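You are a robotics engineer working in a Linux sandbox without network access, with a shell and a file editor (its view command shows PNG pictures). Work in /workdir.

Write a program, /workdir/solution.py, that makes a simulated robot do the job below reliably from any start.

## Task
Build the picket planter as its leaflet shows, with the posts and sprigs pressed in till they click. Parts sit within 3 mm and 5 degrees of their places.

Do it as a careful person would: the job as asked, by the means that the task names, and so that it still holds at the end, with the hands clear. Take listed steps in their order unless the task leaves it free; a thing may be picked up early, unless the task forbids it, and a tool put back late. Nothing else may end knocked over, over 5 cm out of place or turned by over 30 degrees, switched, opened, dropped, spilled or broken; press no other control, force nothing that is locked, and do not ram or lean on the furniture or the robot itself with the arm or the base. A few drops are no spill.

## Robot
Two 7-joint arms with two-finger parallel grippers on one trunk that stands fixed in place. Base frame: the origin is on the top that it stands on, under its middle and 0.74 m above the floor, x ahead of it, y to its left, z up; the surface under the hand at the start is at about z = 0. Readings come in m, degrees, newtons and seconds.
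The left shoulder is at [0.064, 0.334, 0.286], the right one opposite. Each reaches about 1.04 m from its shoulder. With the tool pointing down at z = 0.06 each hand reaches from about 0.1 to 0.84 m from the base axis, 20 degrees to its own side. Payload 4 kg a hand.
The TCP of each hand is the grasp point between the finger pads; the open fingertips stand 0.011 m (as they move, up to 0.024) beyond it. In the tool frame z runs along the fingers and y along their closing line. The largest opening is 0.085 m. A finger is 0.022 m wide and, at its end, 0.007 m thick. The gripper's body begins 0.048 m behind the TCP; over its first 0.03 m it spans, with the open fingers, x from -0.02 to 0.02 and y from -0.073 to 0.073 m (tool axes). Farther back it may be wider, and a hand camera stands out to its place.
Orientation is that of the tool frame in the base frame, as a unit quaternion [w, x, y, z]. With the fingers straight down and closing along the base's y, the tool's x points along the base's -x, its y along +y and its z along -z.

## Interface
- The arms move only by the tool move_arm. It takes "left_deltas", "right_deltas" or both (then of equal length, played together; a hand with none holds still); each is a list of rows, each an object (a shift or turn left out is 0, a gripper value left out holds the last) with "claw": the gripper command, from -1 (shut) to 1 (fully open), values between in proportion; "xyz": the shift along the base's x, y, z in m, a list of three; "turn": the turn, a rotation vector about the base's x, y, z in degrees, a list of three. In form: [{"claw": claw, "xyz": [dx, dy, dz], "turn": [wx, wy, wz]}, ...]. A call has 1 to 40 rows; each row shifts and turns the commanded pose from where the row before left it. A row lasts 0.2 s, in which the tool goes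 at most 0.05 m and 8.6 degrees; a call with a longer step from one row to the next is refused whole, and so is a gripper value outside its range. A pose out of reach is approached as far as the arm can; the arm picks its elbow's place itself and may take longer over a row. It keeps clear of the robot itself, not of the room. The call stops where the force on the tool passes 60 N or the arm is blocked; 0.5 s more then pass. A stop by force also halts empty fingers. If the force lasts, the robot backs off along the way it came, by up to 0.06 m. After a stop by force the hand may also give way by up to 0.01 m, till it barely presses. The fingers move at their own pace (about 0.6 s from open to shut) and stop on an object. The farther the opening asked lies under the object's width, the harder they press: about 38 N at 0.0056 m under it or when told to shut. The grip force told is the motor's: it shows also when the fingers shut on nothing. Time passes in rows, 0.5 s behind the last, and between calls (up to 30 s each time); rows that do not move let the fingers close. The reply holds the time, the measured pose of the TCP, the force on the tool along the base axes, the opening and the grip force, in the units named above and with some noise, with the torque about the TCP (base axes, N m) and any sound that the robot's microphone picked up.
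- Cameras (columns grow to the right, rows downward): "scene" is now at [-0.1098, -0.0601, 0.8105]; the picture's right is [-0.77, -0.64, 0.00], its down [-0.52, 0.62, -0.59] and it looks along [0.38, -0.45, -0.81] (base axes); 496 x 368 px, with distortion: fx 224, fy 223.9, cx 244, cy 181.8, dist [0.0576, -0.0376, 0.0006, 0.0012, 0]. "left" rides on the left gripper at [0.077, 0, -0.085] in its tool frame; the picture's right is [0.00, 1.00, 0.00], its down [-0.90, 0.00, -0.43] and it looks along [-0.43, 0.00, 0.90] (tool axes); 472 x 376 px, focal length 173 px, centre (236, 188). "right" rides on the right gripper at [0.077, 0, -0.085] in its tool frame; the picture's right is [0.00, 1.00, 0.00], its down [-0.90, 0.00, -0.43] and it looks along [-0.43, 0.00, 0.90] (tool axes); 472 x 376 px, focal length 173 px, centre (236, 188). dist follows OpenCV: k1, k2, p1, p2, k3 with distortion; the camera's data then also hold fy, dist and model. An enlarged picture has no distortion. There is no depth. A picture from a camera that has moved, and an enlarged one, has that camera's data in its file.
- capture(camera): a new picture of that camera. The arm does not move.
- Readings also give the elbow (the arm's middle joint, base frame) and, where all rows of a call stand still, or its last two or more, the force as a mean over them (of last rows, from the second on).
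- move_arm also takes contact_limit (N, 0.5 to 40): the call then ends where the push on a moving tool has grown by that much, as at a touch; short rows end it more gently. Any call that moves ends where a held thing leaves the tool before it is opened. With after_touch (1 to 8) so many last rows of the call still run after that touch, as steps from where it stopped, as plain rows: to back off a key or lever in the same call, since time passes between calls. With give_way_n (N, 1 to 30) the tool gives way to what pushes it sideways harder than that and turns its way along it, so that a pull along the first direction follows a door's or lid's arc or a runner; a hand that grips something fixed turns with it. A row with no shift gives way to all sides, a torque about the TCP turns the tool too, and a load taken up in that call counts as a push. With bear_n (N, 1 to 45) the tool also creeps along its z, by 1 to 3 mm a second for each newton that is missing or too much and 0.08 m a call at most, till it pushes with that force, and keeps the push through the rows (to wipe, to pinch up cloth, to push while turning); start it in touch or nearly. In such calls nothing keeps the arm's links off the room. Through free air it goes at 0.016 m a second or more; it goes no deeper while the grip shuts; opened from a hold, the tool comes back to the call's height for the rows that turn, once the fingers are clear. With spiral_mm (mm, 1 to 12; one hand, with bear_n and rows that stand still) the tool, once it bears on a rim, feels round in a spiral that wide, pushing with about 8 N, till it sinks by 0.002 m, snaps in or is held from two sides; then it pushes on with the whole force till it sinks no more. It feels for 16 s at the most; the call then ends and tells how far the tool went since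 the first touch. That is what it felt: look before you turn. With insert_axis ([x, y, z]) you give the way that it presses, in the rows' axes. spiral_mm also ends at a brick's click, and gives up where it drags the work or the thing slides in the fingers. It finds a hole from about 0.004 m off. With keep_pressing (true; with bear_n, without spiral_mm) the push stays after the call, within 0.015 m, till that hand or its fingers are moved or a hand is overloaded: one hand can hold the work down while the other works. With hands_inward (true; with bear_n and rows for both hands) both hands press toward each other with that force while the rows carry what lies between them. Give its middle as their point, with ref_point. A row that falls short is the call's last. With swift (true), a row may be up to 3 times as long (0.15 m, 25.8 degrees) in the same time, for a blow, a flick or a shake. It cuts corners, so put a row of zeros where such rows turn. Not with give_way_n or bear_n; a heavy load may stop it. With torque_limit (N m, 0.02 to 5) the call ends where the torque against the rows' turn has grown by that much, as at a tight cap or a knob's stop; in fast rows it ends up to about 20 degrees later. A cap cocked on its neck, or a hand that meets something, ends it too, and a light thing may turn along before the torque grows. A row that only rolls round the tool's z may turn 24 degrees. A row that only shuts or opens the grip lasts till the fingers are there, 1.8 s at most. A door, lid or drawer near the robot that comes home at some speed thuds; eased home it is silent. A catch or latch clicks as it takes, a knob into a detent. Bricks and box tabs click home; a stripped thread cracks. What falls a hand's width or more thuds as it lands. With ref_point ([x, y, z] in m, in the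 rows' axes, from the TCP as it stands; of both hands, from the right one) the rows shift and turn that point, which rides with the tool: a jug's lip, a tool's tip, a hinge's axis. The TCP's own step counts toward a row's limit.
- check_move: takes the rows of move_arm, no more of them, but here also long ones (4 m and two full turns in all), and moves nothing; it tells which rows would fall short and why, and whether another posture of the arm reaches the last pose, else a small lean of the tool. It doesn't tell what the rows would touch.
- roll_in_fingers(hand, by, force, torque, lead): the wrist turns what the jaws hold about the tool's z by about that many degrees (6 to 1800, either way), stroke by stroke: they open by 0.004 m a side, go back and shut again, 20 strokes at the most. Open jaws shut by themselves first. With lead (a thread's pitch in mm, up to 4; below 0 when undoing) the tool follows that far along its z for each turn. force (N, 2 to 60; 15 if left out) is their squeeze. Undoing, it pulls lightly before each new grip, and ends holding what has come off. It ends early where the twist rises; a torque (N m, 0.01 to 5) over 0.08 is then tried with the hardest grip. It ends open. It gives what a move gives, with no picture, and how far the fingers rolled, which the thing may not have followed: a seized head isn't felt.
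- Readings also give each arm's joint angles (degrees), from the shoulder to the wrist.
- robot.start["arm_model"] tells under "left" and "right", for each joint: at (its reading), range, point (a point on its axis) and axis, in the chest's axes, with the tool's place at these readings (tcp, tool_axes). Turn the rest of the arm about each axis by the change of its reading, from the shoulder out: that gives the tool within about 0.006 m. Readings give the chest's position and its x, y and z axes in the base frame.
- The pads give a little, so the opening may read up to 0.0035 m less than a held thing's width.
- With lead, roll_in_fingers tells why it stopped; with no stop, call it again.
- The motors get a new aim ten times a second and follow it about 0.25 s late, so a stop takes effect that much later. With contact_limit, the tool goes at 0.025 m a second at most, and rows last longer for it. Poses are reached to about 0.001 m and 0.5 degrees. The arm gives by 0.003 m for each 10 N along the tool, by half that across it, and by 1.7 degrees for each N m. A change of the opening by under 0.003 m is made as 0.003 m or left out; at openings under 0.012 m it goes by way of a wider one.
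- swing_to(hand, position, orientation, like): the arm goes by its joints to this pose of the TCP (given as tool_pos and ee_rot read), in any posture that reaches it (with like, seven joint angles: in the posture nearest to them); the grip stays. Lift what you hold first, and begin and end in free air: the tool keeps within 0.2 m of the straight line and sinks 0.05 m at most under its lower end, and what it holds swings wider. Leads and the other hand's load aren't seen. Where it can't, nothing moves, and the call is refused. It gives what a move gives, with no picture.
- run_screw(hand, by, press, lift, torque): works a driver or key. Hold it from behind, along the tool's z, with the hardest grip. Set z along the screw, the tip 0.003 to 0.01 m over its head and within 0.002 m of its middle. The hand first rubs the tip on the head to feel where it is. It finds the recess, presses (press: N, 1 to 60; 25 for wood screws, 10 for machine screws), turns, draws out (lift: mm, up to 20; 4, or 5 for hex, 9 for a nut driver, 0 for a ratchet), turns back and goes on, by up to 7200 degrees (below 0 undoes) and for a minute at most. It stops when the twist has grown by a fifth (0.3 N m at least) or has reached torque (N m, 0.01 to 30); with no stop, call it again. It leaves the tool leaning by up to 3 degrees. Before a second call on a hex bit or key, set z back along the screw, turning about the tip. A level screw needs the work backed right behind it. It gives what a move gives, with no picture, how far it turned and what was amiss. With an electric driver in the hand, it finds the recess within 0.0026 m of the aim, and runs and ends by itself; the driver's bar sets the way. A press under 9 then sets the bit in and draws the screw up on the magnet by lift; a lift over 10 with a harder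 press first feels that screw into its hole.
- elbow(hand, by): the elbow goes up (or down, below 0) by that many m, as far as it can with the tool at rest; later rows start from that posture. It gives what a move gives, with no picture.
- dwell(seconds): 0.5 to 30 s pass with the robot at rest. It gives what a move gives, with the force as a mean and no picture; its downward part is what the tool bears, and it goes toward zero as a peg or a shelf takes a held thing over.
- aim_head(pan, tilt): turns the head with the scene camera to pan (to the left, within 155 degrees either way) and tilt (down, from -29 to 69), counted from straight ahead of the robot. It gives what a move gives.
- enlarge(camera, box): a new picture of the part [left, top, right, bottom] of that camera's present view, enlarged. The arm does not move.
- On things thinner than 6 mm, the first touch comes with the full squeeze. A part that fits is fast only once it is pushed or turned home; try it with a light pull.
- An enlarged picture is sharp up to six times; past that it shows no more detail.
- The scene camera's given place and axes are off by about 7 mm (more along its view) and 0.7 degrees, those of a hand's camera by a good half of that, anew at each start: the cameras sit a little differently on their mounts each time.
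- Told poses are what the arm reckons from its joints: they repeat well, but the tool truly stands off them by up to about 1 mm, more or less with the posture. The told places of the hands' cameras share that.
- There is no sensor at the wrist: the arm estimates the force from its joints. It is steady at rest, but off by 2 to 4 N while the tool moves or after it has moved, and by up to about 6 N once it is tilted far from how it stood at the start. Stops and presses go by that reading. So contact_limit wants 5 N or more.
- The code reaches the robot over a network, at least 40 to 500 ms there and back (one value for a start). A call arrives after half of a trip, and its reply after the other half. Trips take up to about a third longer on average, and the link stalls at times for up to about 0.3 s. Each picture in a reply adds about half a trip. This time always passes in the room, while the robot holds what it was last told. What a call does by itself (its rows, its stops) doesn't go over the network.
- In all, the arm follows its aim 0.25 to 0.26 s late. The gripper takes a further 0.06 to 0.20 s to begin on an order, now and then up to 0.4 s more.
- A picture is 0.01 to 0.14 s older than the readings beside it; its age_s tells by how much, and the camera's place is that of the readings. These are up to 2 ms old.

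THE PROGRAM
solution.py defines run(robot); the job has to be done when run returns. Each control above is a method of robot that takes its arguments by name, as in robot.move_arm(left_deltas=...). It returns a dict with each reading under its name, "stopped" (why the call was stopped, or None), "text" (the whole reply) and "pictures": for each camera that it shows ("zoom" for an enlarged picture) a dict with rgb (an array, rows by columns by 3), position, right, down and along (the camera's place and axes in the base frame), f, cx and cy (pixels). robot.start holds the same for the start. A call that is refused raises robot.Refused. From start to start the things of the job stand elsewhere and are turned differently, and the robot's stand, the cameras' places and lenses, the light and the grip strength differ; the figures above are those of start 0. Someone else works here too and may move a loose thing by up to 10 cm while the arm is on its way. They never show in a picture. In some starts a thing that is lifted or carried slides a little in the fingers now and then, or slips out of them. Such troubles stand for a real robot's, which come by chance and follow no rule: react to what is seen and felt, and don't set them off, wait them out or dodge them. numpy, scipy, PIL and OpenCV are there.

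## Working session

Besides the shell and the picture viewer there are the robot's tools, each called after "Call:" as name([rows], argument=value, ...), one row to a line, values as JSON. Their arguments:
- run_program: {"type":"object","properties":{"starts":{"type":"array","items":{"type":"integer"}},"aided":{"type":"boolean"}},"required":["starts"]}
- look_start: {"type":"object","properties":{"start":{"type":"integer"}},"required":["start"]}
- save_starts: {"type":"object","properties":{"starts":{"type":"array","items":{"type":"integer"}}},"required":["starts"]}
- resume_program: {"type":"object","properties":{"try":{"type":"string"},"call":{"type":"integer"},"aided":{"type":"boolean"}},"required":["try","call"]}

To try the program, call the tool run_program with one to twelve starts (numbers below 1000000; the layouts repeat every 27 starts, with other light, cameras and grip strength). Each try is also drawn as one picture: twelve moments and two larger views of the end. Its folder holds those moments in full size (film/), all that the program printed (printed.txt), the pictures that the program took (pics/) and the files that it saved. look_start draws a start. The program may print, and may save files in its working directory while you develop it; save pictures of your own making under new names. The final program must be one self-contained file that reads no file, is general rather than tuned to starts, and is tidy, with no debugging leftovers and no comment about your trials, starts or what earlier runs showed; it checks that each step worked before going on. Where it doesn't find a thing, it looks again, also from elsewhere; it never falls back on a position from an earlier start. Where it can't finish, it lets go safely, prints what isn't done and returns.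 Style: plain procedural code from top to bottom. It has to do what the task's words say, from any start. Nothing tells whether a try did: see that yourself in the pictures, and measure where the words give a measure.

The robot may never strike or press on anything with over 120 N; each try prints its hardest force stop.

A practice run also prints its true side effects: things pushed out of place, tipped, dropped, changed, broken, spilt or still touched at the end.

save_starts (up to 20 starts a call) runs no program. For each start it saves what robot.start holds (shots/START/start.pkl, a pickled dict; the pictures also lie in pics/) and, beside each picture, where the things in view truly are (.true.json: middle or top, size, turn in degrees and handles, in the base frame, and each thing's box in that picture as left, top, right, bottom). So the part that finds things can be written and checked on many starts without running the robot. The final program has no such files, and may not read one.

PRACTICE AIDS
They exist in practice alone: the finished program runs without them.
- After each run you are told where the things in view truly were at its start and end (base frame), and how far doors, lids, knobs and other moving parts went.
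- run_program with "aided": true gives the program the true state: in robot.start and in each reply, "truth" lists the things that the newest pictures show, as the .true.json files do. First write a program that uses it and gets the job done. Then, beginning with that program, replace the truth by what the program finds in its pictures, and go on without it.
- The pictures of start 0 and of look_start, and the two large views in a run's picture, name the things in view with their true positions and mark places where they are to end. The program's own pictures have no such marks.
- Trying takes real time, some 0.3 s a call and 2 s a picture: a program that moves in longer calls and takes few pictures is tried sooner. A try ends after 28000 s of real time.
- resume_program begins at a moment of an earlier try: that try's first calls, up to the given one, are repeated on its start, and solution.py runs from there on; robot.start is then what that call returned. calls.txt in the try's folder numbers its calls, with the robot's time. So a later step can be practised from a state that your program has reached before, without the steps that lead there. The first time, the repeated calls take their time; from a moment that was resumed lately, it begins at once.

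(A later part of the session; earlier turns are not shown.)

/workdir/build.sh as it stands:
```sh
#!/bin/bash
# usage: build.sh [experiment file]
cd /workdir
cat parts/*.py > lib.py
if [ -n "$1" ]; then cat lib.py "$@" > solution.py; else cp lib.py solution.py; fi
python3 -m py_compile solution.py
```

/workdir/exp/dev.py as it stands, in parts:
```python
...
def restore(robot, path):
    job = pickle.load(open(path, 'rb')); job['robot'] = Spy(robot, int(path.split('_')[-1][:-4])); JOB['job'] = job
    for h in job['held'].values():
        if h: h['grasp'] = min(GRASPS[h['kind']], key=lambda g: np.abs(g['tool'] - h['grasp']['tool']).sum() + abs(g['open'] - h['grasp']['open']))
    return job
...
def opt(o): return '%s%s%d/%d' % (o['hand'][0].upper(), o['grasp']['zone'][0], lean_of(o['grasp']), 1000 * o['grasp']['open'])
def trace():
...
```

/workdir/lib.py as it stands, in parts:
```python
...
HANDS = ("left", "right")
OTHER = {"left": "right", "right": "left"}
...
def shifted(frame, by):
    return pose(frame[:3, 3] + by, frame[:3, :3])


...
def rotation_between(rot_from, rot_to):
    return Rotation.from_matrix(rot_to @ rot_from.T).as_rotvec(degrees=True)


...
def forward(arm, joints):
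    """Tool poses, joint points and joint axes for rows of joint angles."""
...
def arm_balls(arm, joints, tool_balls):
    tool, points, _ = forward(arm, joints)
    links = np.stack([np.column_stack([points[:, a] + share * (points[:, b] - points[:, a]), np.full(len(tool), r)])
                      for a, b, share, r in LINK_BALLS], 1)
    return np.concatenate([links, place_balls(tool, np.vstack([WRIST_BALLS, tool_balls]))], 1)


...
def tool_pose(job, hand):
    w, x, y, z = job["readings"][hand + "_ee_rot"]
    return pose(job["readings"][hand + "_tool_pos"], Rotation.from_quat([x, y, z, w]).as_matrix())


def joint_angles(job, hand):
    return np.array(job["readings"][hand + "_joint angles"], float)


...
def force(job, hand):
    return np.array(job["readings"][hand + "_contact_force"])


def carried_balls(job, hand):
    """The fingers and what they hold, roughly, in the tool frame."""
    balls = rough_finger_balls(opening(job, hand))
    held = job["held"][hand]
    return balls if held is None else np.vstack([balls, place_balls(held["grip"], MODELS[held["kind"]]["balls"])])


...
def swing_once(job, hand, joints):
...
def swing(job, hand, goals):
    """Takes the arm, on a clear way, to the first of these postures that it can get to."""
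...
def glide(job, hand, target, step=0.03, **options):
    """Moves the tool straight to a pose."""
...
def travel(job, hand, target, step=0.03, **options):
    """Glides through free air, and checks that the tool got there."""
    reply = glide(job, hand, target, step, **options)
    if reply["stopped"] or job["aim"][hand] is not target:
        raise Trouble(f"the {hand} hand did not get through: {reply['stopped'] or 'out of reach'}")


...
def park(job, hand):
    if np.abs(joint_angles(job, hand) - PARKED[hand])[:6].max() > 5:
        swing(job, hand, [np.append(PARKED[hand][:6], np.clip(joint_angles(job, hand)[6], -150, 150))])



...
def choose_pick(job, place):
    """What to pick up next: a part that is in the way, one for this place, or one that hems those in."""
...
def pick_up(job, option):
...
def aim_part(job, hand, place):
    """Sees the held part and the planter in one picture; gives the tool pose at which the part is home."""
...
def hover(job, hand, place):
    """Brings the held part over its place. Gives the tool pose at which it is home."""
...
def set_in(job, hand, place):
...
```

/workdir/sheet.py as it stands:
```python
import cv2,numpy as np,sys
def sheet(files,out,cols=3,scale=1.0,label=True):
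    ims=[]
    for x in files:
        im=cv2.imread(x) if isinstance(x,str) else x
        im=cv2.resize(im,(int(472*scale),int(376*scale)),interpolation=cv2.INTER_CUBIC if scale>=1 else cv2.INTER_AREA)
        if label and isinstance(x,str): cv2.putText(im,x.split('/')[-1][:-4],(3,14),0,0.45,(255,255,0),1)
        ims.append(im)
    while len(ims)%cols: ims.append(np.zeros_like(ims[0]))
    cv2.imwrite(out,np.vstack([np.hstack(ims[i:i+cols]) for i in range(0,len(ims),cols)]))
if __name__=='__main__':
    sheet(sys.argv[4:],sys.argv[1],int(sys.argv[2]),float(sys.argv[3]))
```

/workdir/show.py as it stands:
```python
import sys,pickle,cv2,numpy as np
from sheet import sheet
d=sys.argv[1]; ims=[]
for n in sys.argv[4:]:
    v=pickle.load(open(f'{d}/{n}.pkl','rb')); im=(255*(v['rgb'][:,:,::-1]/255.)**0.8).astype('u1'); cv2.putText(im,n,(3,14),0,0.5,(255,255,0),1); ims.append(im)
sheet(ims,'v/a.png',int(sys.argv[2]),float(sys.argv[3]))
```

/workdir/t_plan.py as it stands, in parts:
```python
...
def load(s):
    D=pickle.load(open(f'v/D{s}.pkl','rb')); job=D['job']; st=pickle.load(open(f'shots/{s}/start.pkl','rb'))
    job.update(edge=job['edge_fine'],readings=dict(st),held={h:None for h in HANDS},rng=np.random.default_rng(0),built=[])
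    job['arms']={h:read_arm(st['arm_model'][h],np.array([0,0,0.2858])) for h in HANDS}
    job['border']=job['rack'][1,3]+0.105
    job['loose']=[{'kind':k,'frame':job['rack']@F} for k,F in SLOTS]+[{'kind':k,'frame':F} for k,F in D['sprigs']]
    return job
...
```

```bash
cd /workdir && sed -n '283,292p' runs/022_start0/calls.txt | cut -c1-400; sed -n '361,375p;388,396p' runs/022_start13/calls.txt | cut -c1-300; python3 - <<'EOF'
import pickle
st=pickle.load(open('shots/0/start.pkl','rb')); print(st['arm_model']['left']['range'])
EOF
grep -c REFUSED runs/0*/printed.txt | grep -v ":0"; sed -n '9,19p;85,110p' runs/022_start13/printed.txt | cut -c1-150
```

```text
283 548.3 s move_arm
284 548.3 s enlarge
285 552.5 s swing_to
286 552.7 s enlarge
287 555.8 s swing_to
288 558.2 s swing_to
289 558.4 s enlarge
290 558.7 s enlarge
291 559.0 s enlarge
292 559.4 s enlarge
361 773.5 s swing_to
362 773.7 s enlarge
363 775.5 s move_arm
364 778.8 s swing_to
365 781.6 s swing_to
366 784.2 s swing_to
367 786.5 s swing_to
368 790.4 s swing_to
369 790.6 s enlarge
370 796.6 s swing_to
371 800.2 s swing_to
372 800.4 s enlarge
373 803.4 s swing_to
374 803.6 s enlarge
375 807.2 s swing_to
388 850.2 s swing_to
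389 850.3 s enlarge
390 850.5 s enlarge
391 852.3 s move_arm
392 856.6 s move_arm
393 857.8 s move_arm
394 858.8 s move_arm
395 860.5 s move_arm
396 865.0 s swing_to
[[-175.0, 175.0], [-126.0, 126.0], [-175.0, 175.0], [2.0, 145.0], [-175.0, 175.0], [-117.0, 117.0], [-175.0, 175.0]]
runs/022_start0/printed.txt:9
runs/022_start13/printed.txt:9
PICK #32 t=80 real=94 tall Ll-90/26 cost 3.1 give 0.000 [ 244.7 -112.5   21.3] [23.2 89.  -3.4]
  refit #34 tall [ 247.2 -112.2   21.7] [18.7 89.6 -7.8] True 0.61 err [ 3.4  1.8 -1.6] tilt 89/90
  refit #37 tall [ 246.  -113.1   20.9] [24.2 88.7 -2.7] True 0.66 err [ 1.8  1.4 -0.8] tilt 89/89
  one view 0.73
  grip #43 [0. 0. 0.] [ 0. -0. -0.] share 0.31 op 0.0046 err [ 1.8  0.6 -0.1] tilt 89/89
  grip #43 [0. 0. 0.] [ 0. -0. -0.] share 0.31 op 0.0046 err [ 1.8  0.6 -0.1] tilt 89/89
Trouble: the tall is not as it was in the fingers.
RECOVER #43 t=127 real=139 left [0.2876, -0.0918, 0.1296] op 0.0046 gf 36 F [0.3, -0.3, 0.8] M [0.37, 0.02, -0.05] right [0.3223, -0.3285, 0.6644] op 
  grip #44 [0. 0. 0.] [ 0. -0. -0.] share 0.32 op 0.0046 err [ 1.8  0.6 -0.1] tilt 89/89
  grip #44 [0. 0. 0.] [ 0. -0. -0.] share 0.31 op 0.0046 err [ 1.8  0.6 -0.1] tilt 89/89
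LAY #44 t=127 real=140 left
SET #207 t=472 real=628 5 Lt0/20
  grip #210 [-0.7  1.7  0.3] [0. 0. 0.] share 0.62 op 0.0080 err [0.3 0.8 0.4] tilt 0/0
  aim [172.2 -67.3   0. ] [91.4  0.   0. ] 0.74 to go [  -0.4   -2.1 -108. ] [-0.1 -0.1 -0.1]
  grip #213 [-1.8 -0.1 -0.3] [ 0.   0.8 -0.1] share 0.67 op 0.0080 err [-0.8  1.1 -0.4] tilt 0/1
  aim [172.2 -67.2   0. ] [91.4  0.   0. ] 0.71 to go [  0.3  -0.2 -89. ] [-0.1 -0.7 -0.2]
   #215 move_arm t=484 stopped=stopped in row 10 (left hand): touch; the commanded pose now lies on the row's line, as far along as the tool got 
  grip #218 [1.4 0.  1. ] [-0.1 -1.9  0.3] share 0.71 op 0.0080 err [-1.7  0.9  0.2] tilt 3/2
  aim [172.4 -67.6   0. ] [91.5  0.   0. ] 0.71 to go [ -1.2  -0.4 -91.5] [-0.3  1.9  0.1]
   #220 move_arm t=490 stopped=stopped in row 7 (left hand): touch; the commanded pose now lies on the row's line, as far along as the tool got 
  grip #223 [ 1.2 -0.  -0.1] [ 0.  -0.6 -0.1] share 0.66 op 0.0080 err [-1.1  0.7  0.1] tilt 1/1
  aim [173.  -67.6   0. ] [91.7  0.   0. ] 0.66 to go [ -2.4  -0.2 -89.5] [-0.1  0.7  0.2]
   #225 move_arm t=495 stopped=stopped in row 7 (left hand): touch; the commanded pose now lies on the row's line, as far along as the tool got 
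  grip #228 [ 0.2  0.1 -0.4] [-0.  -0.1 -0.1] share 0.71 op 0.0080 err [-0.9  1.4  0.4] tilt 1/0
  aim [173.3 -67.6   0. ] [91.9  0.   0. ] 0.69 to go [ -1.3  -0.9 -88.7] [-0.   0.3  0.3]
   #230 move_arm t=501 stopped=stopped in row 8 (left hand): touch; the commanded pose now lies on the row's line, as far along as the tool got 
  grip #233 [ 0.9 -0.4 -0. ] [-0.1 -0.9 -0.1] share 0.69 op 0.0080 err [-0.6  0.7  0.2] tilt 2/1
  aim [173.3 -67.7   0. ] [92.  0.  0.] 0.69 to go [ -1.1  -0.3 -89.7] [0.1 1.  0.4]
   #235 move_arm t=507 stopped=stopped in row 6 (left hand): touch; the commanded pose now lies on the row's line, as far along as the tool got 
  grip #238 [ 0.5 -0.   0.2] [ 0.  -0.1 -0.1] share 0.65 op 0.0080 err [-0.3  0.9 -0.7] tilt 1/0
  aim [173.6 -67.5   0. ] [92.  0.  0.] 0.68 to go [ -2.5  -0.4 -89.8] [-0.   0.1 -0.1]
   #240 move_arm t=513 stopped=stopped in row 9 (left hand): touch; the commanded pose now lies on the row's line, as far along as the tool got 
  grip #243 [ 2.9  0.2 -0. ] [ 0.1 -3.4  0.1] share 0.74 op 0.0080 err [-0.4  0.7 -0.5] tilt 4/3
  aim [173.6 -67.9   0. ] [92.1  0.   0. ] 0.71 to go [  0.1  -1.6 -90.1] [0.1 3.4 0.2]
   #245 move_arm t=519 stopped=stopped in row 9 (left hand): touch; the commanded pose now lies on the row's line, as far along as the tool got 
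Trouble: the panel did not go in.
RECOVER #246 t=520 real=703 left [0.1788, -0.1432, 0.1829] op 0.0080 gf 39 F [1.2, -0.3, -1.0] M [0.35, 0.07, 0.04] right [0.3223, -0.3286, 0.6645] op
```

```bash
cd /workdir && ls runs/022_start13 | tr '\n' ' ' | cut -c1-900; python3 show.py runs/022_start13 4 0.9 v35 v37 v43 v44 v210 v214 v218 v223 v228 v233 v243 v247
```

```text
calls.txt film film.png job_103.pkl job_120.pkl job_130.pkl job_145.pkl job_156.pkl job_176.pkl job_186.pkl job_197.pkl job_207.pkl job_246.pkl job_264.pkl job_304.pkl job_32.pkl job_322.pkl job_329.pkl job_346.pkl job_360.pkl job_373.pkl job_387.pkl job_404.pkl job_415.pkl job_425.pkl job_43.pkl job_464.pkl job_480.pkl job_500.pkl job_518.pkl job_535.pkl job_555.pkl job_577.pkl job_594.pkl job_606.pkl job_609.pkl job_622.pkl job_634.pkl job_639.pkl job_65.pkl job_655.pkl job_660.pkl job_676.pkl job_679.pkl job_691.pkl job_692.pkl job_76.pkl job_91.pkl pics printed.txt solution.py v10.pkl v103.pkl v105.pkl v108.pkl v12.pkl v124.pkl v130.pkl v132.pkl v135.pkl v14.pkl v150.pkl v156.pkl v16.pkl v160.pkl v163.pkl v180.pkl v186.pkl v189.pkl v19.pkl v192.pkl v201.pkl v207.pkl v210.pkl v213.pkl v218.pkl v22.pkl v223.pkl v228.pkl v233.pkl v238.pkl v243.pkl v248.pkl v253.pkl v255.pkl v258.pkl v26Traceback (most recent call last):
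  File "/workdir/show.py", line 5, in <module>
    v=pickle.load(open(f'{d}/{n}.pkl','rb')); im=(255*(v['rgb'][:,:,::-1]/255.)**0.8).astype('u1'); cv2.putText(im,n,(3,14),0,0.5,(255,255,0),1); ims.append(im)
                  ~~~~^^^^^^^^^^^^^^^^^^^^^
FileNotFoundError: [Errno 2] No such file or directory: 'runs/022_start13/v35.pkl'
```

```bash
cd /workdir && python3 show.py runs/022_start13 3 1.15 v34 v37 v43 v210 v213 v218 v223 v228 v243
```

```text
(no output)
```

View /workdir/v/a.png

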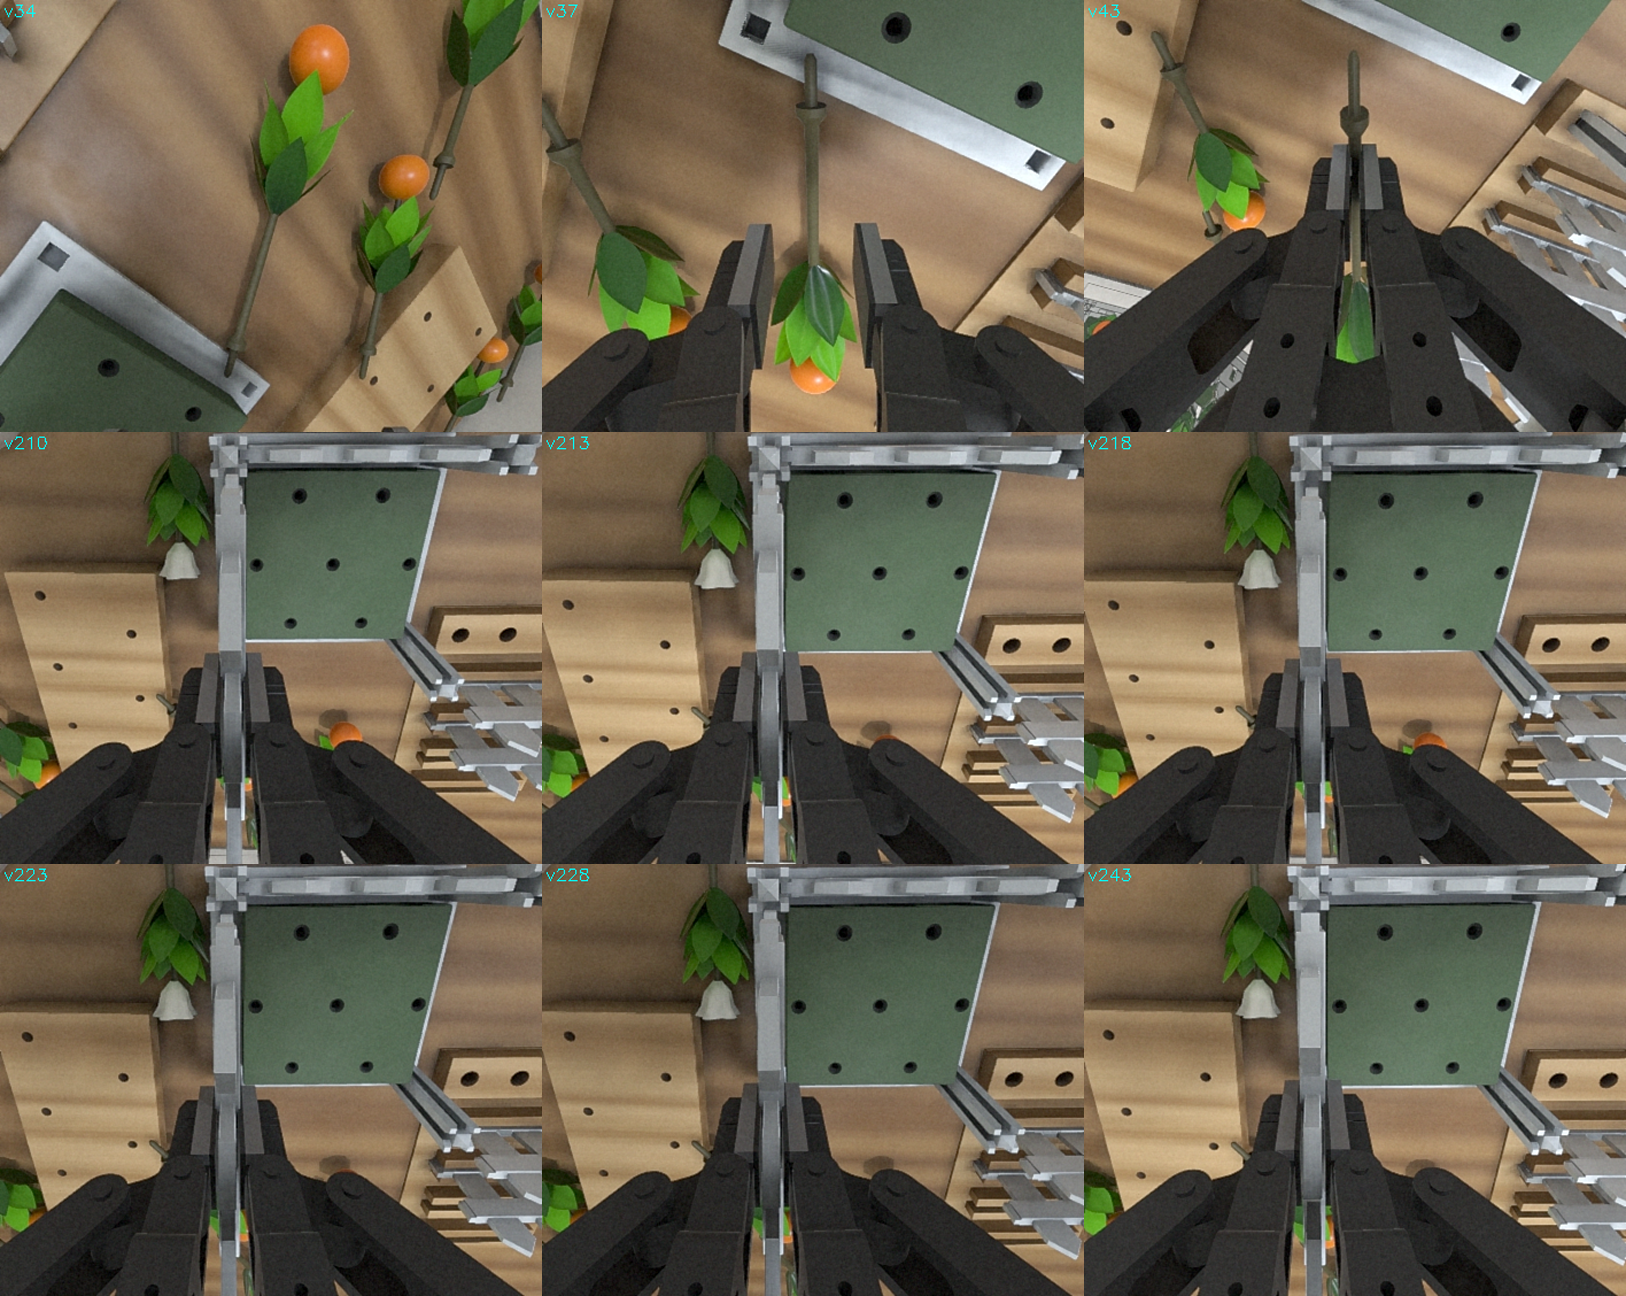

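```bash
cd /workdir && cat >> exp/dev.py <<'EOF'
def fresh(robot, path):
    job = restore(robot, path); job['robot'].calls = 0
    job['readings'] = {k: v for k, v in robot.start.items() if k.startswith(HANDS)}; job['aim'] = {h: tool_pose(job, h) for h in HANDS}
    return job
def which(robot):
    import glob
    for p in glob.glob('/workdir/shots/*/start.pkl'):
        s = pickle.load(open(p, 'rb'))
        if np.allclose(s['pictures']['scene']['along'], robot.start['pictures']['scene']['along'], atol=0.004) and np.allclose(s['right_tool_pos'], robot.start['right_tool_pos'], atol=0.002): return int(p.split('/')[-2])
EOF
cat > exp/e13.py <<'EOF'
def try_swing(job, hand, q, tag=''):
    a = joint_angles(job, hand); arm = job['arms'][hand]; J = np.linspace(a, q, 21); P = forward(arm, J)[0][:, :3, 3]
    o = OTHER[hand]; A = arm_balls(arm, J, carried_balls(job, hand)); B = arm_balls(job['arms'][o], joint_angles(job, o)[None], carried_balls(job, o))[0]
    d = (cdist(A.reshape(-1, 4)[:, :3], B[:, :3]) - A.reshape(-1, 4)[:, 3:] - B[:, 3]).min()
    try: swing_once(job, hand, np.array(q, float)); ok = 'ok'
    except job['robot'].Refused: ok = 'REFUSED'
    print(tag, ok, a.round(0), '->', np.round(q), P[0].round(2), P[-1].round(2), 'other %.3f' % d, 'off %.1f' % np.abs(joint_angles(job, hand) - q).max())
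    return ok == 'ok'
def exp_a(robot):
    job = fresh(robot, '/workdir/runs/022_start0/job_30.pkl')
    park(job, 'right'); park(job, 'left')
    for load in (0, 1):
        if load:
            job['built'] = list(range(8)); pick = choose_pick(job, 8); job['built'] = []; pick_up(job, pick); print(opt(pick))
        for a, targets in (([46, 13, 7, 62, 91, -12, -95], [[23, -8, 3, 68, 46, 36, -95], [46, -24, 2, 69, 91, 16, -80]]), ([61, 49, 11, 50, 100, -79, -98], [[66, 53, 10, 63, 36, -70, -85]])):
            for b in targets:
                a, b = np.array(a, float), np.array(b, float)
                try: swing(job, 'left', [a])
                except Trouble as e: print(e); continue
                if not try_swing(job, 'left', b, 'load %d' % load):
                    for share in (0.15, 0.3, 0.5, 0.75, 1):
                        try_swing(job, 'left', a + share * (b - a), '   piece %.2f' % share)
        try: park(job, 'left')
        except Trouble as e: print(e)
def exp_b(robot):
    job = fresh(robot, '/workdir/runs/022_start13/job_32.pkl')
    place = 5
    for p in (0, 3):
        pick = choose_pick(dict(job, loose=job['loose'][:len(job['loose']) - 7]), p); pick_up(job, pick); set_in(job, pick['hand'], p)
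    pick = choose_pick(dict(job, loose=job['loose'][:len(job['loose']) - 7]), place); pick_up(job, pick); hand = pick['hand']
    home = hover(job, hand, place); above = 0.09 * Z
    travel(job, hand, shifted(home, above), 0.01)
    for du, dv in [(0, 0), (1, 0), (-1, 0), (2, 0), (-2, 0), (3, 0), (-3, 0), (0, 0), (0, 1), (0, -1), (0, 2), (0, -2), (0, 3), (0, -3), (0, 0)]:
        home = aim_part(job, hand, place); R = (home @ job['held'][hand]['grip'])[:3, :3]; R = R * np.sign(R[:, 0] @ home[:3, 0]); aside = R @ [du / 1000, dv / 1000, 0]
        travel(job, hand, shifted(home, aside + above - 0.002 * Z))
        f0 = force(job, hand); e0 = R.T @ (tool_pose(job, hand) - job['aim'][hand])[:3, 3] * 1000
        r = glide(job, hand, shifted(home, aside + 0.06 * Z), 0.002, contact_limit=9)
        d = (tool_pose(job, hand) - home)[:3, 3]
        print('PROBE', du, dv, 'track', e0.round(1), 'stopped' if r['stopped'] else 'free', 'left %.1f' % (d[2] * 1000), 'off', (R.T @ (d - aside) * 1000)[:2].round(1), 'rot', (R.T @ rotation_between(home[:3, :3], tool_pose(job, hand)[:3, :3])).round(2), 'dF', (R.T @ (force(job, hand) - f0)).round(1), 'M', (R.T @ job['readings'][hand + '_moment']).round(2))
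        glide(job, hand, shifted(job['aim'][hand], (0.09 - d[2]) * Z), 0.01)
        glide(job, hand, shifted(home, above), 0.01)
def run(robot):
    trace(); s = which(robot); print('start', s)
    (exp_a if s == 0 else exp_b)(robot)
EOF
./build.sh exp/dev.py exp/e13.py
```

```text
(no output)
```

Call:
run_program(starts=[0,13], aided=true)

```text
start 0: the program ran to its end; ended at 91 s after 37 calls; force stops 0; side effects: pp sprig0 is still touched; picture: runs/023_start0/film.png
truly, at the start (base frame, m): planter base middle [0.22, -0.368, 0.026], turned -88.0 degrees; fence panel middle [0.177, -0.16, 0.053], turned -92.0 degrees; fence panel middle [0.227, -0.162, 0.053], turned -92.0 degrees; fence panel middle [0.277, -0.163, 0.053], turned -92.0 degrees; fence panel middle [0.327, -0.165, 0.053], turned -92.0 degrees; corner post middle [0.124, -0.095, 0.058], turned -92.0 degrees; corner post middle [0.122, -0.137, 0.058], turned -92.0 degrees; corner post middle [0.121, -0.179, 0.058], turned -92.0 degrees; corner post middle [0.12, -0.221, 0.058], turned -92.0 degrees; tall mandarin sprig middle [0.426, -0.255, 0.017], turned 169.0 degrees; blossom sprig middle [0.24, -0.643, 0.018], turned 85.0 degrees; blossom sprig middle [0.035, -0.521, 0.018], turned -148.0 degrees; short mandarin sprig middle [0.373, -0.368, 0.025], turned -14.0 degrees; short mandarin sprig middle [0.374, -0.663, 0.025], turned 57.0 degrees; short mandarin sprig middle [0.458, -0.57, 0.025], turned -17.0 degrees; short mandarin sprig middle [0.465, -0.361, 0.025], turned -48.0 degrees
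truly, at the end (base frame, m): planter base middle [0.22, -0.368, 0.026], turned -88.0 degrees; fence panel middle [0.177, -0.16, 0.053], turned -92.0 degrees; fence panel middle [0.227, -0.162, 0.053], turned -92.0 degrees; fence panel middle [0.277, -0.163, 0.053], turned -92.0 degrees; fence panel middle [0.327, -0.165, 0.053], turned -92.0 degrees; corner post middle [0.124, -0.095, 0.058], turned -92.0 degrees; corner post middle [0.122, -0.137, 0.058], turned -92.0 degrees; corner post middle [0.121, -0.179, 0.058], turned -92.0 degrees; corner post middle [0.12, -0.221, 0.058], turned -92.0 degrees; tall mandarin sprig middle [0.33, 0.317, 0.647], turned -174.0 degrees; blossom sprig middle [0.24, -0.643, 0.018], turned 85.0 degrees; blossom sprig middle [0.035, -0.521, 0.018], turned -148.0 degrees; short mandarin sprig middle [0.373, -0.368, 0.025], turned -14.0 degrees; short mandarin sprig middle [0.374, -0.663, 0.025], turned 57.0 degrees; short mandarin sprig middle [0.458, -0.57, 0.025], turned -17.0 degrees; short mandarin sprig middle [0.465, -0.361, 0.025], turned -48.0 degrees
start 0
   #4 swing_to REFUSED it found no way there; nothing moved
the left arm found no clear way
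   #5 swing_to REFUSED it found no way there; nothing moved
the left arm found no clear way
   #9 swing_to REFUSED it found no way there; nothing moved
load 0 REFUSED [ 61.  49.  10.  50. 101. -79. -98.] -> [ 66.  53.  10.  63.  36. -70. -85.] [ 0.2  -0.41  0.41] [ 0.29 -0.48  0.54] other 0.059 off 64.6
   piece 0.15 ok [ 61.  49.  10.  50. 101. -79. -98.] -> [ 62.  50.  11.  52.  90. -78. -96.] [ 0.2  -0.41  0.41] [ 0.19 -0.43  0.44] other 0.072 off 0.9
   piece 0.30 ok [ 61.  50.  10.  52.  91. -77. -96.] -> [ 62.  50.  11.  54.  81. -76. -94.] [ 0.19 -0.43  0.44] [ 0.19 -0.44  0.47] other 0.066 off 1.6
   piece 0.50 ok [ 62.  50.   9.  54.  82. -76. -94.] -> [ 64.  51.  10.  56.  68. -74. -92.] [ 0.19 -0.44  0.47] [ 0.2  -0.46  0.5 ] other 0.059 off 1.9
   piece 0.75 ok [ 63.  51.   9.  56.  69. -74. -91.] -> [ 65.  52.  10.  60.  52. -72. -88.] [ 0.2  -0.46  0.5 ] [ 0.24 -0.47  0.53] other 0.059 off 3.0
   piece 1.00 ok [ 63.  52.   7.  59.  54. -71. -88.] -> [ 66.  53.  10.  63.  36. -70. -85.] [ 0.24 -0.47  0.53] [ 0.29 -0.48  0.54] other 0.060 off 3.6
PICK #17 t=43 real=39 tall Ll-75/26 cost 1.7 give 0.000 [ 384.2 -343.1    4.5] [63.4 82.1 -0.8]
  refit #20 tall [ 376.8 -342.8    4.7] [63.5 80.8  0.4] True 0.47 err [-5.3 -1.1  3.5] tilt 82/81
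  refit #23 tall [ 383.7 -345.3    5.1] [63.5 81.3 -1.8] True 0.54 err [-1.6 -1.9  3. ] tilt 82/81
  one view 0.58
  grip #29 [-0.1  2.2 -0.2] [0.  0.1 0.5] share 0.46 op 0.0044 err [-1.4 -2.   2.9] tilt 82/81
  grip #29 [ 0.6 -0.  -0.2] [ 0.  -0.  -0.2] share 0.42 op 0.0044 err [-1.7 -2.   2.3] tilt 82/81
Ll-75/26
   #33 swing_to REFUSED it found no way there; nothing moved
the left arm found no clear way
   #34 swing_to REFUSED it found no way there; nothing moved
the left arm found no clear way
   #35 swing_to REFUSED it found no way there; nothing moved
the left arm found no clear way

start 13: the program ran to its end; ended at 220 s after 143 calls; force stops 0; side effects: pp panel3 is still touched; picture: runs/023_start13/film.png
truly, at the start (base frame, m): planter base middle [0.172, -0.068, 0.026], turned -89.0 degrees; fence panel middle [0.3, 0.129, 0.053], turned -88.0 degrees; fence panel middle [0.35, 0.13, 0.053], turned -88.0 degrees; fence panel middle [0.4, 0.131, 0.053], turned -88.0 degrees; fence panel middle [0.45, 0.133, 0.053], turned -88.0 degrees; corner post middle [0.244, 0.19, 0.058], turned -88.0 degrees; corner post middle [0.245, 0.148, 0.058], turned -88.0 degrees; corner post middle [0.246, 0.106, 0.058], turned -88.0 degrees; corner post middle [0.247, 0.064, 0.058], turned -88.0 degrees; tall mandarin sprig middle [0.332, -0.07, 0.024], turned 119.0 degrees; blossom sprig middle [0.107, -0.181, 0.017], turned 107.0 degrees; blossom sprig middle [0.23, -0.413, 0.018], turned -91.0 degrees; short mandarin sprig middle [0.364, -0.362, 0.025], turned 109.0 degrees; short mandarin sprig middle [0.372, -0.161, 0.027], turned 118.0 degrees; short mandarin sprig middle [0.502, -0.107, 0.025], turned 117.0 degrees; short mandarin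 sprig middle [0.47, -0.372, 0.025], turned 119.0 degrees
truly, at the end (base frame, m): planter base middle [0.174, -0.07, 0.026], turned -88.0 degrees; fence panel middle [0.3, 0.129, 0.053], turned -88.0 degrees; fence panel middle [0.35, 0.13, 0.053], turned -88.0 degrees; fence panel middle [0.4, 0.131, 0.053], turned -88.0 degrees; fence panel middle [0.179, -0.141, 0.157], turned -178.0 degrees; corner post middle [0.244, 0.19, 0.058], turned -88.0 degrees; corner post middle [0.245, 0.148, 0.058], turned -88.0 degrees; corner post middle [0.104, -0.144, 0.057], turned -178.0 degrees; tall mandarin sprig middle [0.332, -0.07, 0.024], turned 119.0 degrees; blossom sprig middle [0.107, -0.181, 0.017], turned 107.0 degrees; blossom sprig middle [0.23, -0.413, 0.018], turned -91.0 degrees; short mandarin sprig middle [0.364, -0.362, 0.025], turned 109.0 degrees; short mandarin sprig middle [0.372, -0.161, 0.027], turned 118.0 degrees; short mandarin sprig middle [0.502, -0.107, 0.025], turned 117.0 degrees; short mandarin sprig middle [0.47, -0.372, 0.025], turned 119.0 degrees; sprig holder middle [0.315, -0.26, 0.014], turned -90.0 degrees
 on the row's line, as far along as the tool got 
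PROBE 0 -1 track [-2.1 -0.2  0.5] stopped left 80.7 off [0.3 0.1] rot [ 0.03 -0.26  0.25] dF [ 2.2  1.  -1.3] M [-0.52 -0.29 -0.14]
  grip #119 [-0.1 -0.9  0.1] [-0.2 -0.1 -0.7] share 0.66 op 0.0080 err [-1.3  0.3  0.2] tilt 2/1
  aim [172.6 -68.5   0. ] [91.6  0.   0. ] 0.75 to go [ -1.8  -0.1 -89.6] [0.9 0.5 0. ]
   #121 move_arm t=196 stopped=stopped in row 7 (left hand): touch; the commanded pose now lies on the row's line, as far along as the tool got 
PROBE 0 2 track [-2.2  0.2  0.2] stopped left 81.9 off [ 0.  -0.2] rot [ 0.37 -0.1   0.17] dF [ 1.5  0.5 -0.7] M [-0.33 -0.22  0.03]
  grip #124 [ 1.4  0.5 -0.1] [ 0.1 -0.6  0.3] share 0.66 op 0.0080 err [-0.7  1.   0.3] tilt 1/1
  aim [172.6 -68.4   0. ] [91.7  0.   0. ] 0.79 to go [ -3.2  -0.1 -89.6] [-0.5  0.8  0.1]
   #126 move_arm t=201 stopped=stopped in row 8 (left hand): touch; the commanded pose now lies on the row's line, as far along as the tool got 
PROBE 0 -2 track [-2.  -0.4  0. ] stopped left 79.5 off [-0.1  1. ] rot [0.09 0.15 0.18] dF [ 2.5  0.7 -3.3] M [-0.16  0.01  0.04]
  grip #129 [-0.8 -0.7  0.3] [-0.1  0.2 -0.5] share 0.67 op 0.0080 err [-0.5  0.5  0.3] tilt 1/0
  aim [173.4 -68.6   0. ] [91.9  0.   0. ] 0.73 to go [ -0.7  -1.3 -89.6] [ 0.4  0.1 -0.1]
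   #131 move_arm t=207 stopped=stopped in row 8 (left hand): touch; the commanded pose now lies on the row's line, as far along as the tool got 
PROBE 0 3 track [-1.7 -1.3  0.7] stopped left 81.5 off [ 0.  -1.3] rot [-0.17 -0.03 -0.11] dF [ 2.1  0.6 -0.2] M [-0.17 -0.27 -0.07]
  grip #134 [ 0.7  0.1 -0.1] [ 0.  -0.4  0.3] share 0.66 op 0.0080 err [-0.4  0.3  0.5] tilt 2/1
  aim [173.5 -68.5   0. ] [92.  0.  0.] 0.80 to go [ -2.3   0.4 -89.8] [-0.5  0.6 -0. ]
   #136 move_arm t=212 stopped=stopped in row 8 (left hand): touch; the commanded pose now lies on the row's line, as far along as the tool got 
PROBE 0 -3 track [-2.1  0.1  0.3] stopped left 79.3 off [-1.3 -0.1] rot [-0.25  0.57 -0.6 ] dF [ 2.4 -1.5 -0.6] M [-0.18 -0.17 -0.1 ]
  grip #139 [0.5 0.8 0.3] [-0.1 -1.6  0.3] share 0.71 op 0.0080 err [-2.1  1.   0.5] tilt 3/1
  aim [173.2 -68.5   0. ] [91.9  0.   0. ] 0.79 to go [  0.3  -0.4 -90.9] [-0.1  1.2  0.3]
   #141 move_arm t=218 stopped=stopped in row 8 (left hand): touch; the commanded pose now lies on the row's line, as far along as the tool got 
PROBE 0 0 track [-1.2 -0.2  0.1] stopped left 80.0 off [1.2 0.5] rot [-0.01 -0.26  0.31] dF [ 2.5 -0.1 -1.6] M [-0.24 -0.18 -0.21]
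```

```bash
cd /workdir; cut -c1-200 runs/023_start0/printed.txt; grep -E "PROBE|aim|grip" runs/023_start13/printed.txt | tail -47 | cut -c1-170
```

```text
start 0
   #4 swing_to REFUSED it found no way there; nothing moved
the left arm found no clear way
   #5 swing_to REFUSED it found no way there; nothing moved
the left arm found no clear way
   #9 swing_to REFUSED it found no way there; nothing moved
load 0 REFUSED [ 61.  49.  10.  50. 101. -79. -98.] -> [ 66.  53.  10.  63.  36. -70. -85.] [ 0.2  -0.41  0.41] [ 0.29 -0.48  0.54] other 0.059 off 64.6
   piece 0.15 ok [ 61.  49.  10.  50. 101. -79. -98.] -> [ 62.  50.  11.  52.  90. -78. -96.] [ 0.2  -0.41  0.41] [ 0.19 -0.43  0.44] other 0.072 off 0.9
   piece 0.30 ok [ 61.  50.  10.  52.  91. -77. -96.] -> [ 62.  50.  11.  54.  81. -76. -94.] [ 0.19 -0.43  0.44] [ 0.19 -0.44  0.47] other 0.066 off 1.6
   piece 0.50 ok [ 62.  50.   9.  54.  82. -76. -94.] -> [ 64.  51.  10.  56.  68. -74. -92.] [ 0.19 -0.44  0.47] [ 0.2  -0.46  0.5 ] other 0.059 off 1.9
   piece 0.75 ok [ 63.  51.   9.  56.  69. -74. -91.] -> [ 65.  52.  10.  60.  52. -72. -88.] [ 0.2  -0.46  0.5 ] [ 0.24 -0.47  0.53] other 0.059 off 3.0
   piece 1.00 ok [ 63.  52.   7.  59.  54. -71. -88.] -> [ 66.  53.  10.  63.  36. -70. -85.] [ 0.24 -0.47  0.53] [ 0.29 -0.48  0.54] other 0.060 off 3.6
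PICK #17 t=43 real=39 tall Ll-75/26 cost 1.7 give 0.000 [ 384.2 -343.1    4.5] [63.4 82.1 -0.8]
  refit #20 tall [ 376.8 -342.8    4.7] [63.5 80.8  0.4] True 0.47 err [-5.3 -1.1  3.5] tilt 82/81
  refit #23 tall [ 383.7 -345.3    5.1] [63.5 81.3 -1.8] True 0.54 err [-1.6 -1.9  3. ] tilt 82/81
  one view 0.58
  grip #29 [-0.1  2.2 -0.2] [0.  0.1 0.5] share 0.46 op 0.0044 err [-1.4 -2.   2.9] tilt 82/81
  grip #29 [ 0.6 -0.  -0.2] [ 0.  -0.  -0.2] share 0.42 op 0.0044 err [-1.7 -2.   2.3] tilt 82/81
Ll-75/26
   #33 swing_to REFUSED it found no way there; nothing moved
the left arm found no clear way
   #34 swing_to REFUSED it found no way there; nothing moved
the left arm found no clear way
   #35 swing_to REFUSED it found no way there; nothing moved
the left arm found no clear way
  grip #67 [-1.   0.9 -0.1] [0.1 0.3 0. ] share 0.65 op 0.0080 err [ 0.6  1.  -0.3] tilt 0/0
  aim [172.5 -67.9   0. ] [91.5  0.   0. ] 0.80 to go [   0.8   -1.8 -108.1] [-0.  -0.1  0. ]
  grip #69 [-1.7  0.2  1. ] [-0.1  0.7 -0.2] share 0.64 op 0.0080 err [-1.4  0.6  0.4] tilt 0/1
  aim [172.5 -67.5   0. ] [91.5  0.   0. ] 0.72 to go [  0.4  -0.2 -90.7] [ 0.1 -0.9  0.2]
PROBE 0 0 track [-0.4  0.1 -0.1] stopped left 78.6 off [ 1.3 -0.4] rot [ 0.01 -0.07  0.19] dF [ 2.1  1.  -0.6] M [-0.28 -0.26 -0.19]
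  grip #74 [ 1.4  0.4 -0.4] [ 0.2 -1.2  0.3] share 0.69 op 0.0080 err [-1.1  0.4  0.1] tilt 2/2
  aim [172.7 -67.7   0. ] [91.6  0.   0. ] 0.71 to go [ -0.6   0.1 -89.4] [-0.4  1.5  0.1]
PROBE 1 0 track [-1.4  0.4  0.4] stopped left 78.4 off [0.2 0.8] rot [-0.05  0.23 -0.36] dF [ 1.1  0.6 -0.6] M [-0.44 -0.36 -0.13]
  grip #79 [ 1.7 -0.5  0. ] [-0.2 -1.5 -0.1] share 0.68 op 0.0080 err [-1.   0.7  0.4] tilt 2/1
  aim [172.5 -67.7   0. ] [91.7  0.   0. ] 0.71 to go [ -0.8  -0.3 -89.7] [-0.1  1.3  0.5]
PROBE -1 0 track [-1.9 -0.6  0.4] stopped left 79.5 off [ 0.8 -0.2] rot [ 0.06 -0.23  0.12] dF [ 2.6  0.5 -1.4] M [-0.38 -0.21  0.1 ]
  grip #84 [ 0.9 -0.3 -0.1] [-0.  -0.4 -0.2] share 0.68 op 0.0080 err [0.2 0.8 0.1] tilt 1/0
  aim [173.  -67.9   0. ] [91.8  0.   0. ] 0.81 to go [ -1.7  -0.9 -89.4] [0.2 0.4 0.1]
PROBE 2 0 track [-2.7  0.3 -0.4] free left 59.7 off [-2.3 -0.6] rot [ 0.01 -0.2   0.14] dF [ 0.3 -0.4  0.2] M [-0.09 -0.19 -0.01]
  grip #89 [-0.1  0.2 -0.2] [-0.1 -0.3 -0.1] share 0.69 op 0.0080 err [ 0.6  1.3 -0.3] tilt 0/0
  aim [172.8 -67.5   0. ] [91.9  0.   0. ] 0.74 to go [ -2.3   0.2 -90.2] [0.1 0.1 0.2]
PROBE -2 0 track [-2.3 -0.3  0.4] stopped left 80.2 off [1.  0.3] rot [0.18 0.05 0.42] dF [ 1.2  0.1 -1.1] M [-0.5  -0.13 -0.06]
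  grip #94 [0.2 0.1 0.1] [0.1 0.1 0.2] share 0.73 op 0.0080 err [ 0.5  0.6 -0.2] tilt 0/0
  aim [173.2 -68.    0. ] [91.8  0.   0. ] 0.77 to go [ -0.   -0.6 -90.1] [ 0.   0.1 -0.3]
PROBE 3 0 track [0.7 0.2 0.7] free left 59.5 off [-0.4  0.3] rot [0.02 0.07 0.12] dF [-1.8 -0.3 -0.8] M [-0.14 -0.31 -0.04]
  grip #99 [-0.1  0.1 -0. ] [0.2 0.1 0.2] share 0.70 op 0.0080 err [0.5 0.6 0.1] tilt 0/0
  aim [172.4 -68.5   0. ] [91.4  0.   0. ] 0.69 to go [ -1.4   0.1 -90.6] [-0.2 -0.1 -0.4]
PROBE -3 0 track [ 0.  -0.4  0.4] stopped left 80.2 off [2.2 0.1] rot [ 0.07 -0.14  0.2 ] dF [ 1.8 -0.3  0.3] M [ 0.01 -0.16 -0.03]
  grip #104 [-1.   0.8  0.9] [ 0.  -0.2  0.2] share 0.66 op 0.0080 err [-1.2  0.9  0.7] tilt 1/0
  aim [172.1 -68.1   0. ] [91.6  0.   0. ] 0.76 to go [ -1.6   0.1 -91.2] [-0.2  0.4  0.2]
PROBE 0 0 track [-1.7 -0.1  0.2] stopped left 81.7 off [-0.3  0.4] rot [-0.15  0.14 -0.12] dF [ 3.1  0.  -1.6] M [-0.13 -0.13 -0.02]
  grip #109 [-0.   0.2 -0.2] [0.  0.  0.1] share 0.69 op 0.0080 err [-0.8  1.3  0.6] tilt 1/0
  aim [172.3 -68.2   0. ] [91.5  0.   0. ] 0.76 to go [ -2.   -0.4 -89.9] [-0.3  0.1 -0.2]
PROBE 0 1 track [-1.7 -0.3  0.4] stopped left 81.2 off [-0.1 -0.3] rot [-0.17  0.   -0.22] dF [ 1.2 -1.4 -1.5] M [-0.22 -0.34 -0.14]
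  grip #114 [ 0.3 -0.2  0.3] [ 0.  -0.4  0. ] share 0.63 op 0.0080 err [-0.6  1.8 -0.2] tilt 2/0
  aim [172.3 -68.3   0. ] [91.5  0.   0. ] 0.77 to go [ -2.   -0.2 -90.3] [0.3 0.4 0.2]
PROBE 0 -1 track [-2.1 -0.2  0.5] stopped left 80.7 off [0.3 0.1] rot [ 0.03 -0.26  0.25] dF [ 2.2  1.  -1.3] M [-0.52 -0.29 -0.14]
  grip #119 [-0.1 -0.9  0.1] [-0.2 -0.1 -0.7] share 0.66 op 0.0080 err [-1.3  0.3  0.2] tilt 2/1
  aim [172.6 -68.5   0. ] [91.6  0.   0. ] 0.75 to go [ -1.8  -0.1 -89.6] [0.9 0.5 0. ]
PROBE 0 2 track [-2.2  0.2  0.2] stopped left 81.9 off [ 0.  -0.2] rot [ 0.37 -0.1   0.17] dF [ 1.5  0.5 -0.7] M [-0.33 -0.22  0.03]
  grip #124 [ 1.4  0.5 -0.1] [ 0.1 -0.6  0.3] share 0.66 op 0.0080 err [-0.7  1.   0.3] tilt 1/1
  aim [172.6 -68.4   0. ] [91.7  0.   0. ] 0.79 to go [ -3.2  -0.1 -89.6] [-0.5  0.8  0.1]
PROBE 0 -2 track [-2.  -0.4  0. ] stopped left 79.5 off [-0.1  1. ] rot [0.09 0.15 0.18] dF [ 2.5  0.7 -3.3] M [-0.16  0.01  0.04]
  grip #129 [-0.8 -0.7  0.3] [-0.1  0.2 -0.5] share 0.67 op 0.0080 err [-0.5  0.5  0.3] tilt 1/0
  aim [173.4 -68.6   0. ] [91.9  0.   0. ] 0.73 to go [ -0.7  -1.3 -89.6] [ 0.4  0.1 -0.1]
PROBE 0 3 track [-1.7 -1.3  0.7] stopped left 81.5 off [ 0.  -1.3] rot [-0.17 -0.03 -0.11] dF [ 2.1  0.6 -0.2] M [-0.17 -0.27 -0.07]
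  grip #134 [ 0.7  0.1 -0.1] [ 0.  -0.4  0.3] share 0.66 op 0.0080 err [-0.4  0.3  0.5] tilt 2/1
  aim [173.5 -68.5   0. ] [92.  0.  0.] 0.80 to go [ -2.3   0.4 -89.8] [-0.5  0.6 -0. ]
PROBE 0 -3 track [-2.1  0.1  0.3] stopped left 79.3 off [-1.3 -0.1] rot [-0.25  0.57 -0.6 ] dF [ 2.4 -1.5 -0.6] M [-0.18 -0.17 -0.1 ]
  grip #139 [0.5 0.8 0.3] [-0.1 -1.6  0.3] share 0.71 op 0.0080 err [-2.1  1.   0.5] tilt 3/1
  aim [173.2 -68.5   0. ] [91.9  0.   0. ] 0.79 to go [  0.3  -0.4 -90.9] [-0.1  1.2  0.3]
PROBE 0 0 track [-1.2 -0.2  0.1] stopped left 80.0 off [1.2 0.5] rot [-0.01 -0.26  0.31] dF [ 2.5 -0.1 -1.6] M [-0.24 -0.18 -0.21]
```

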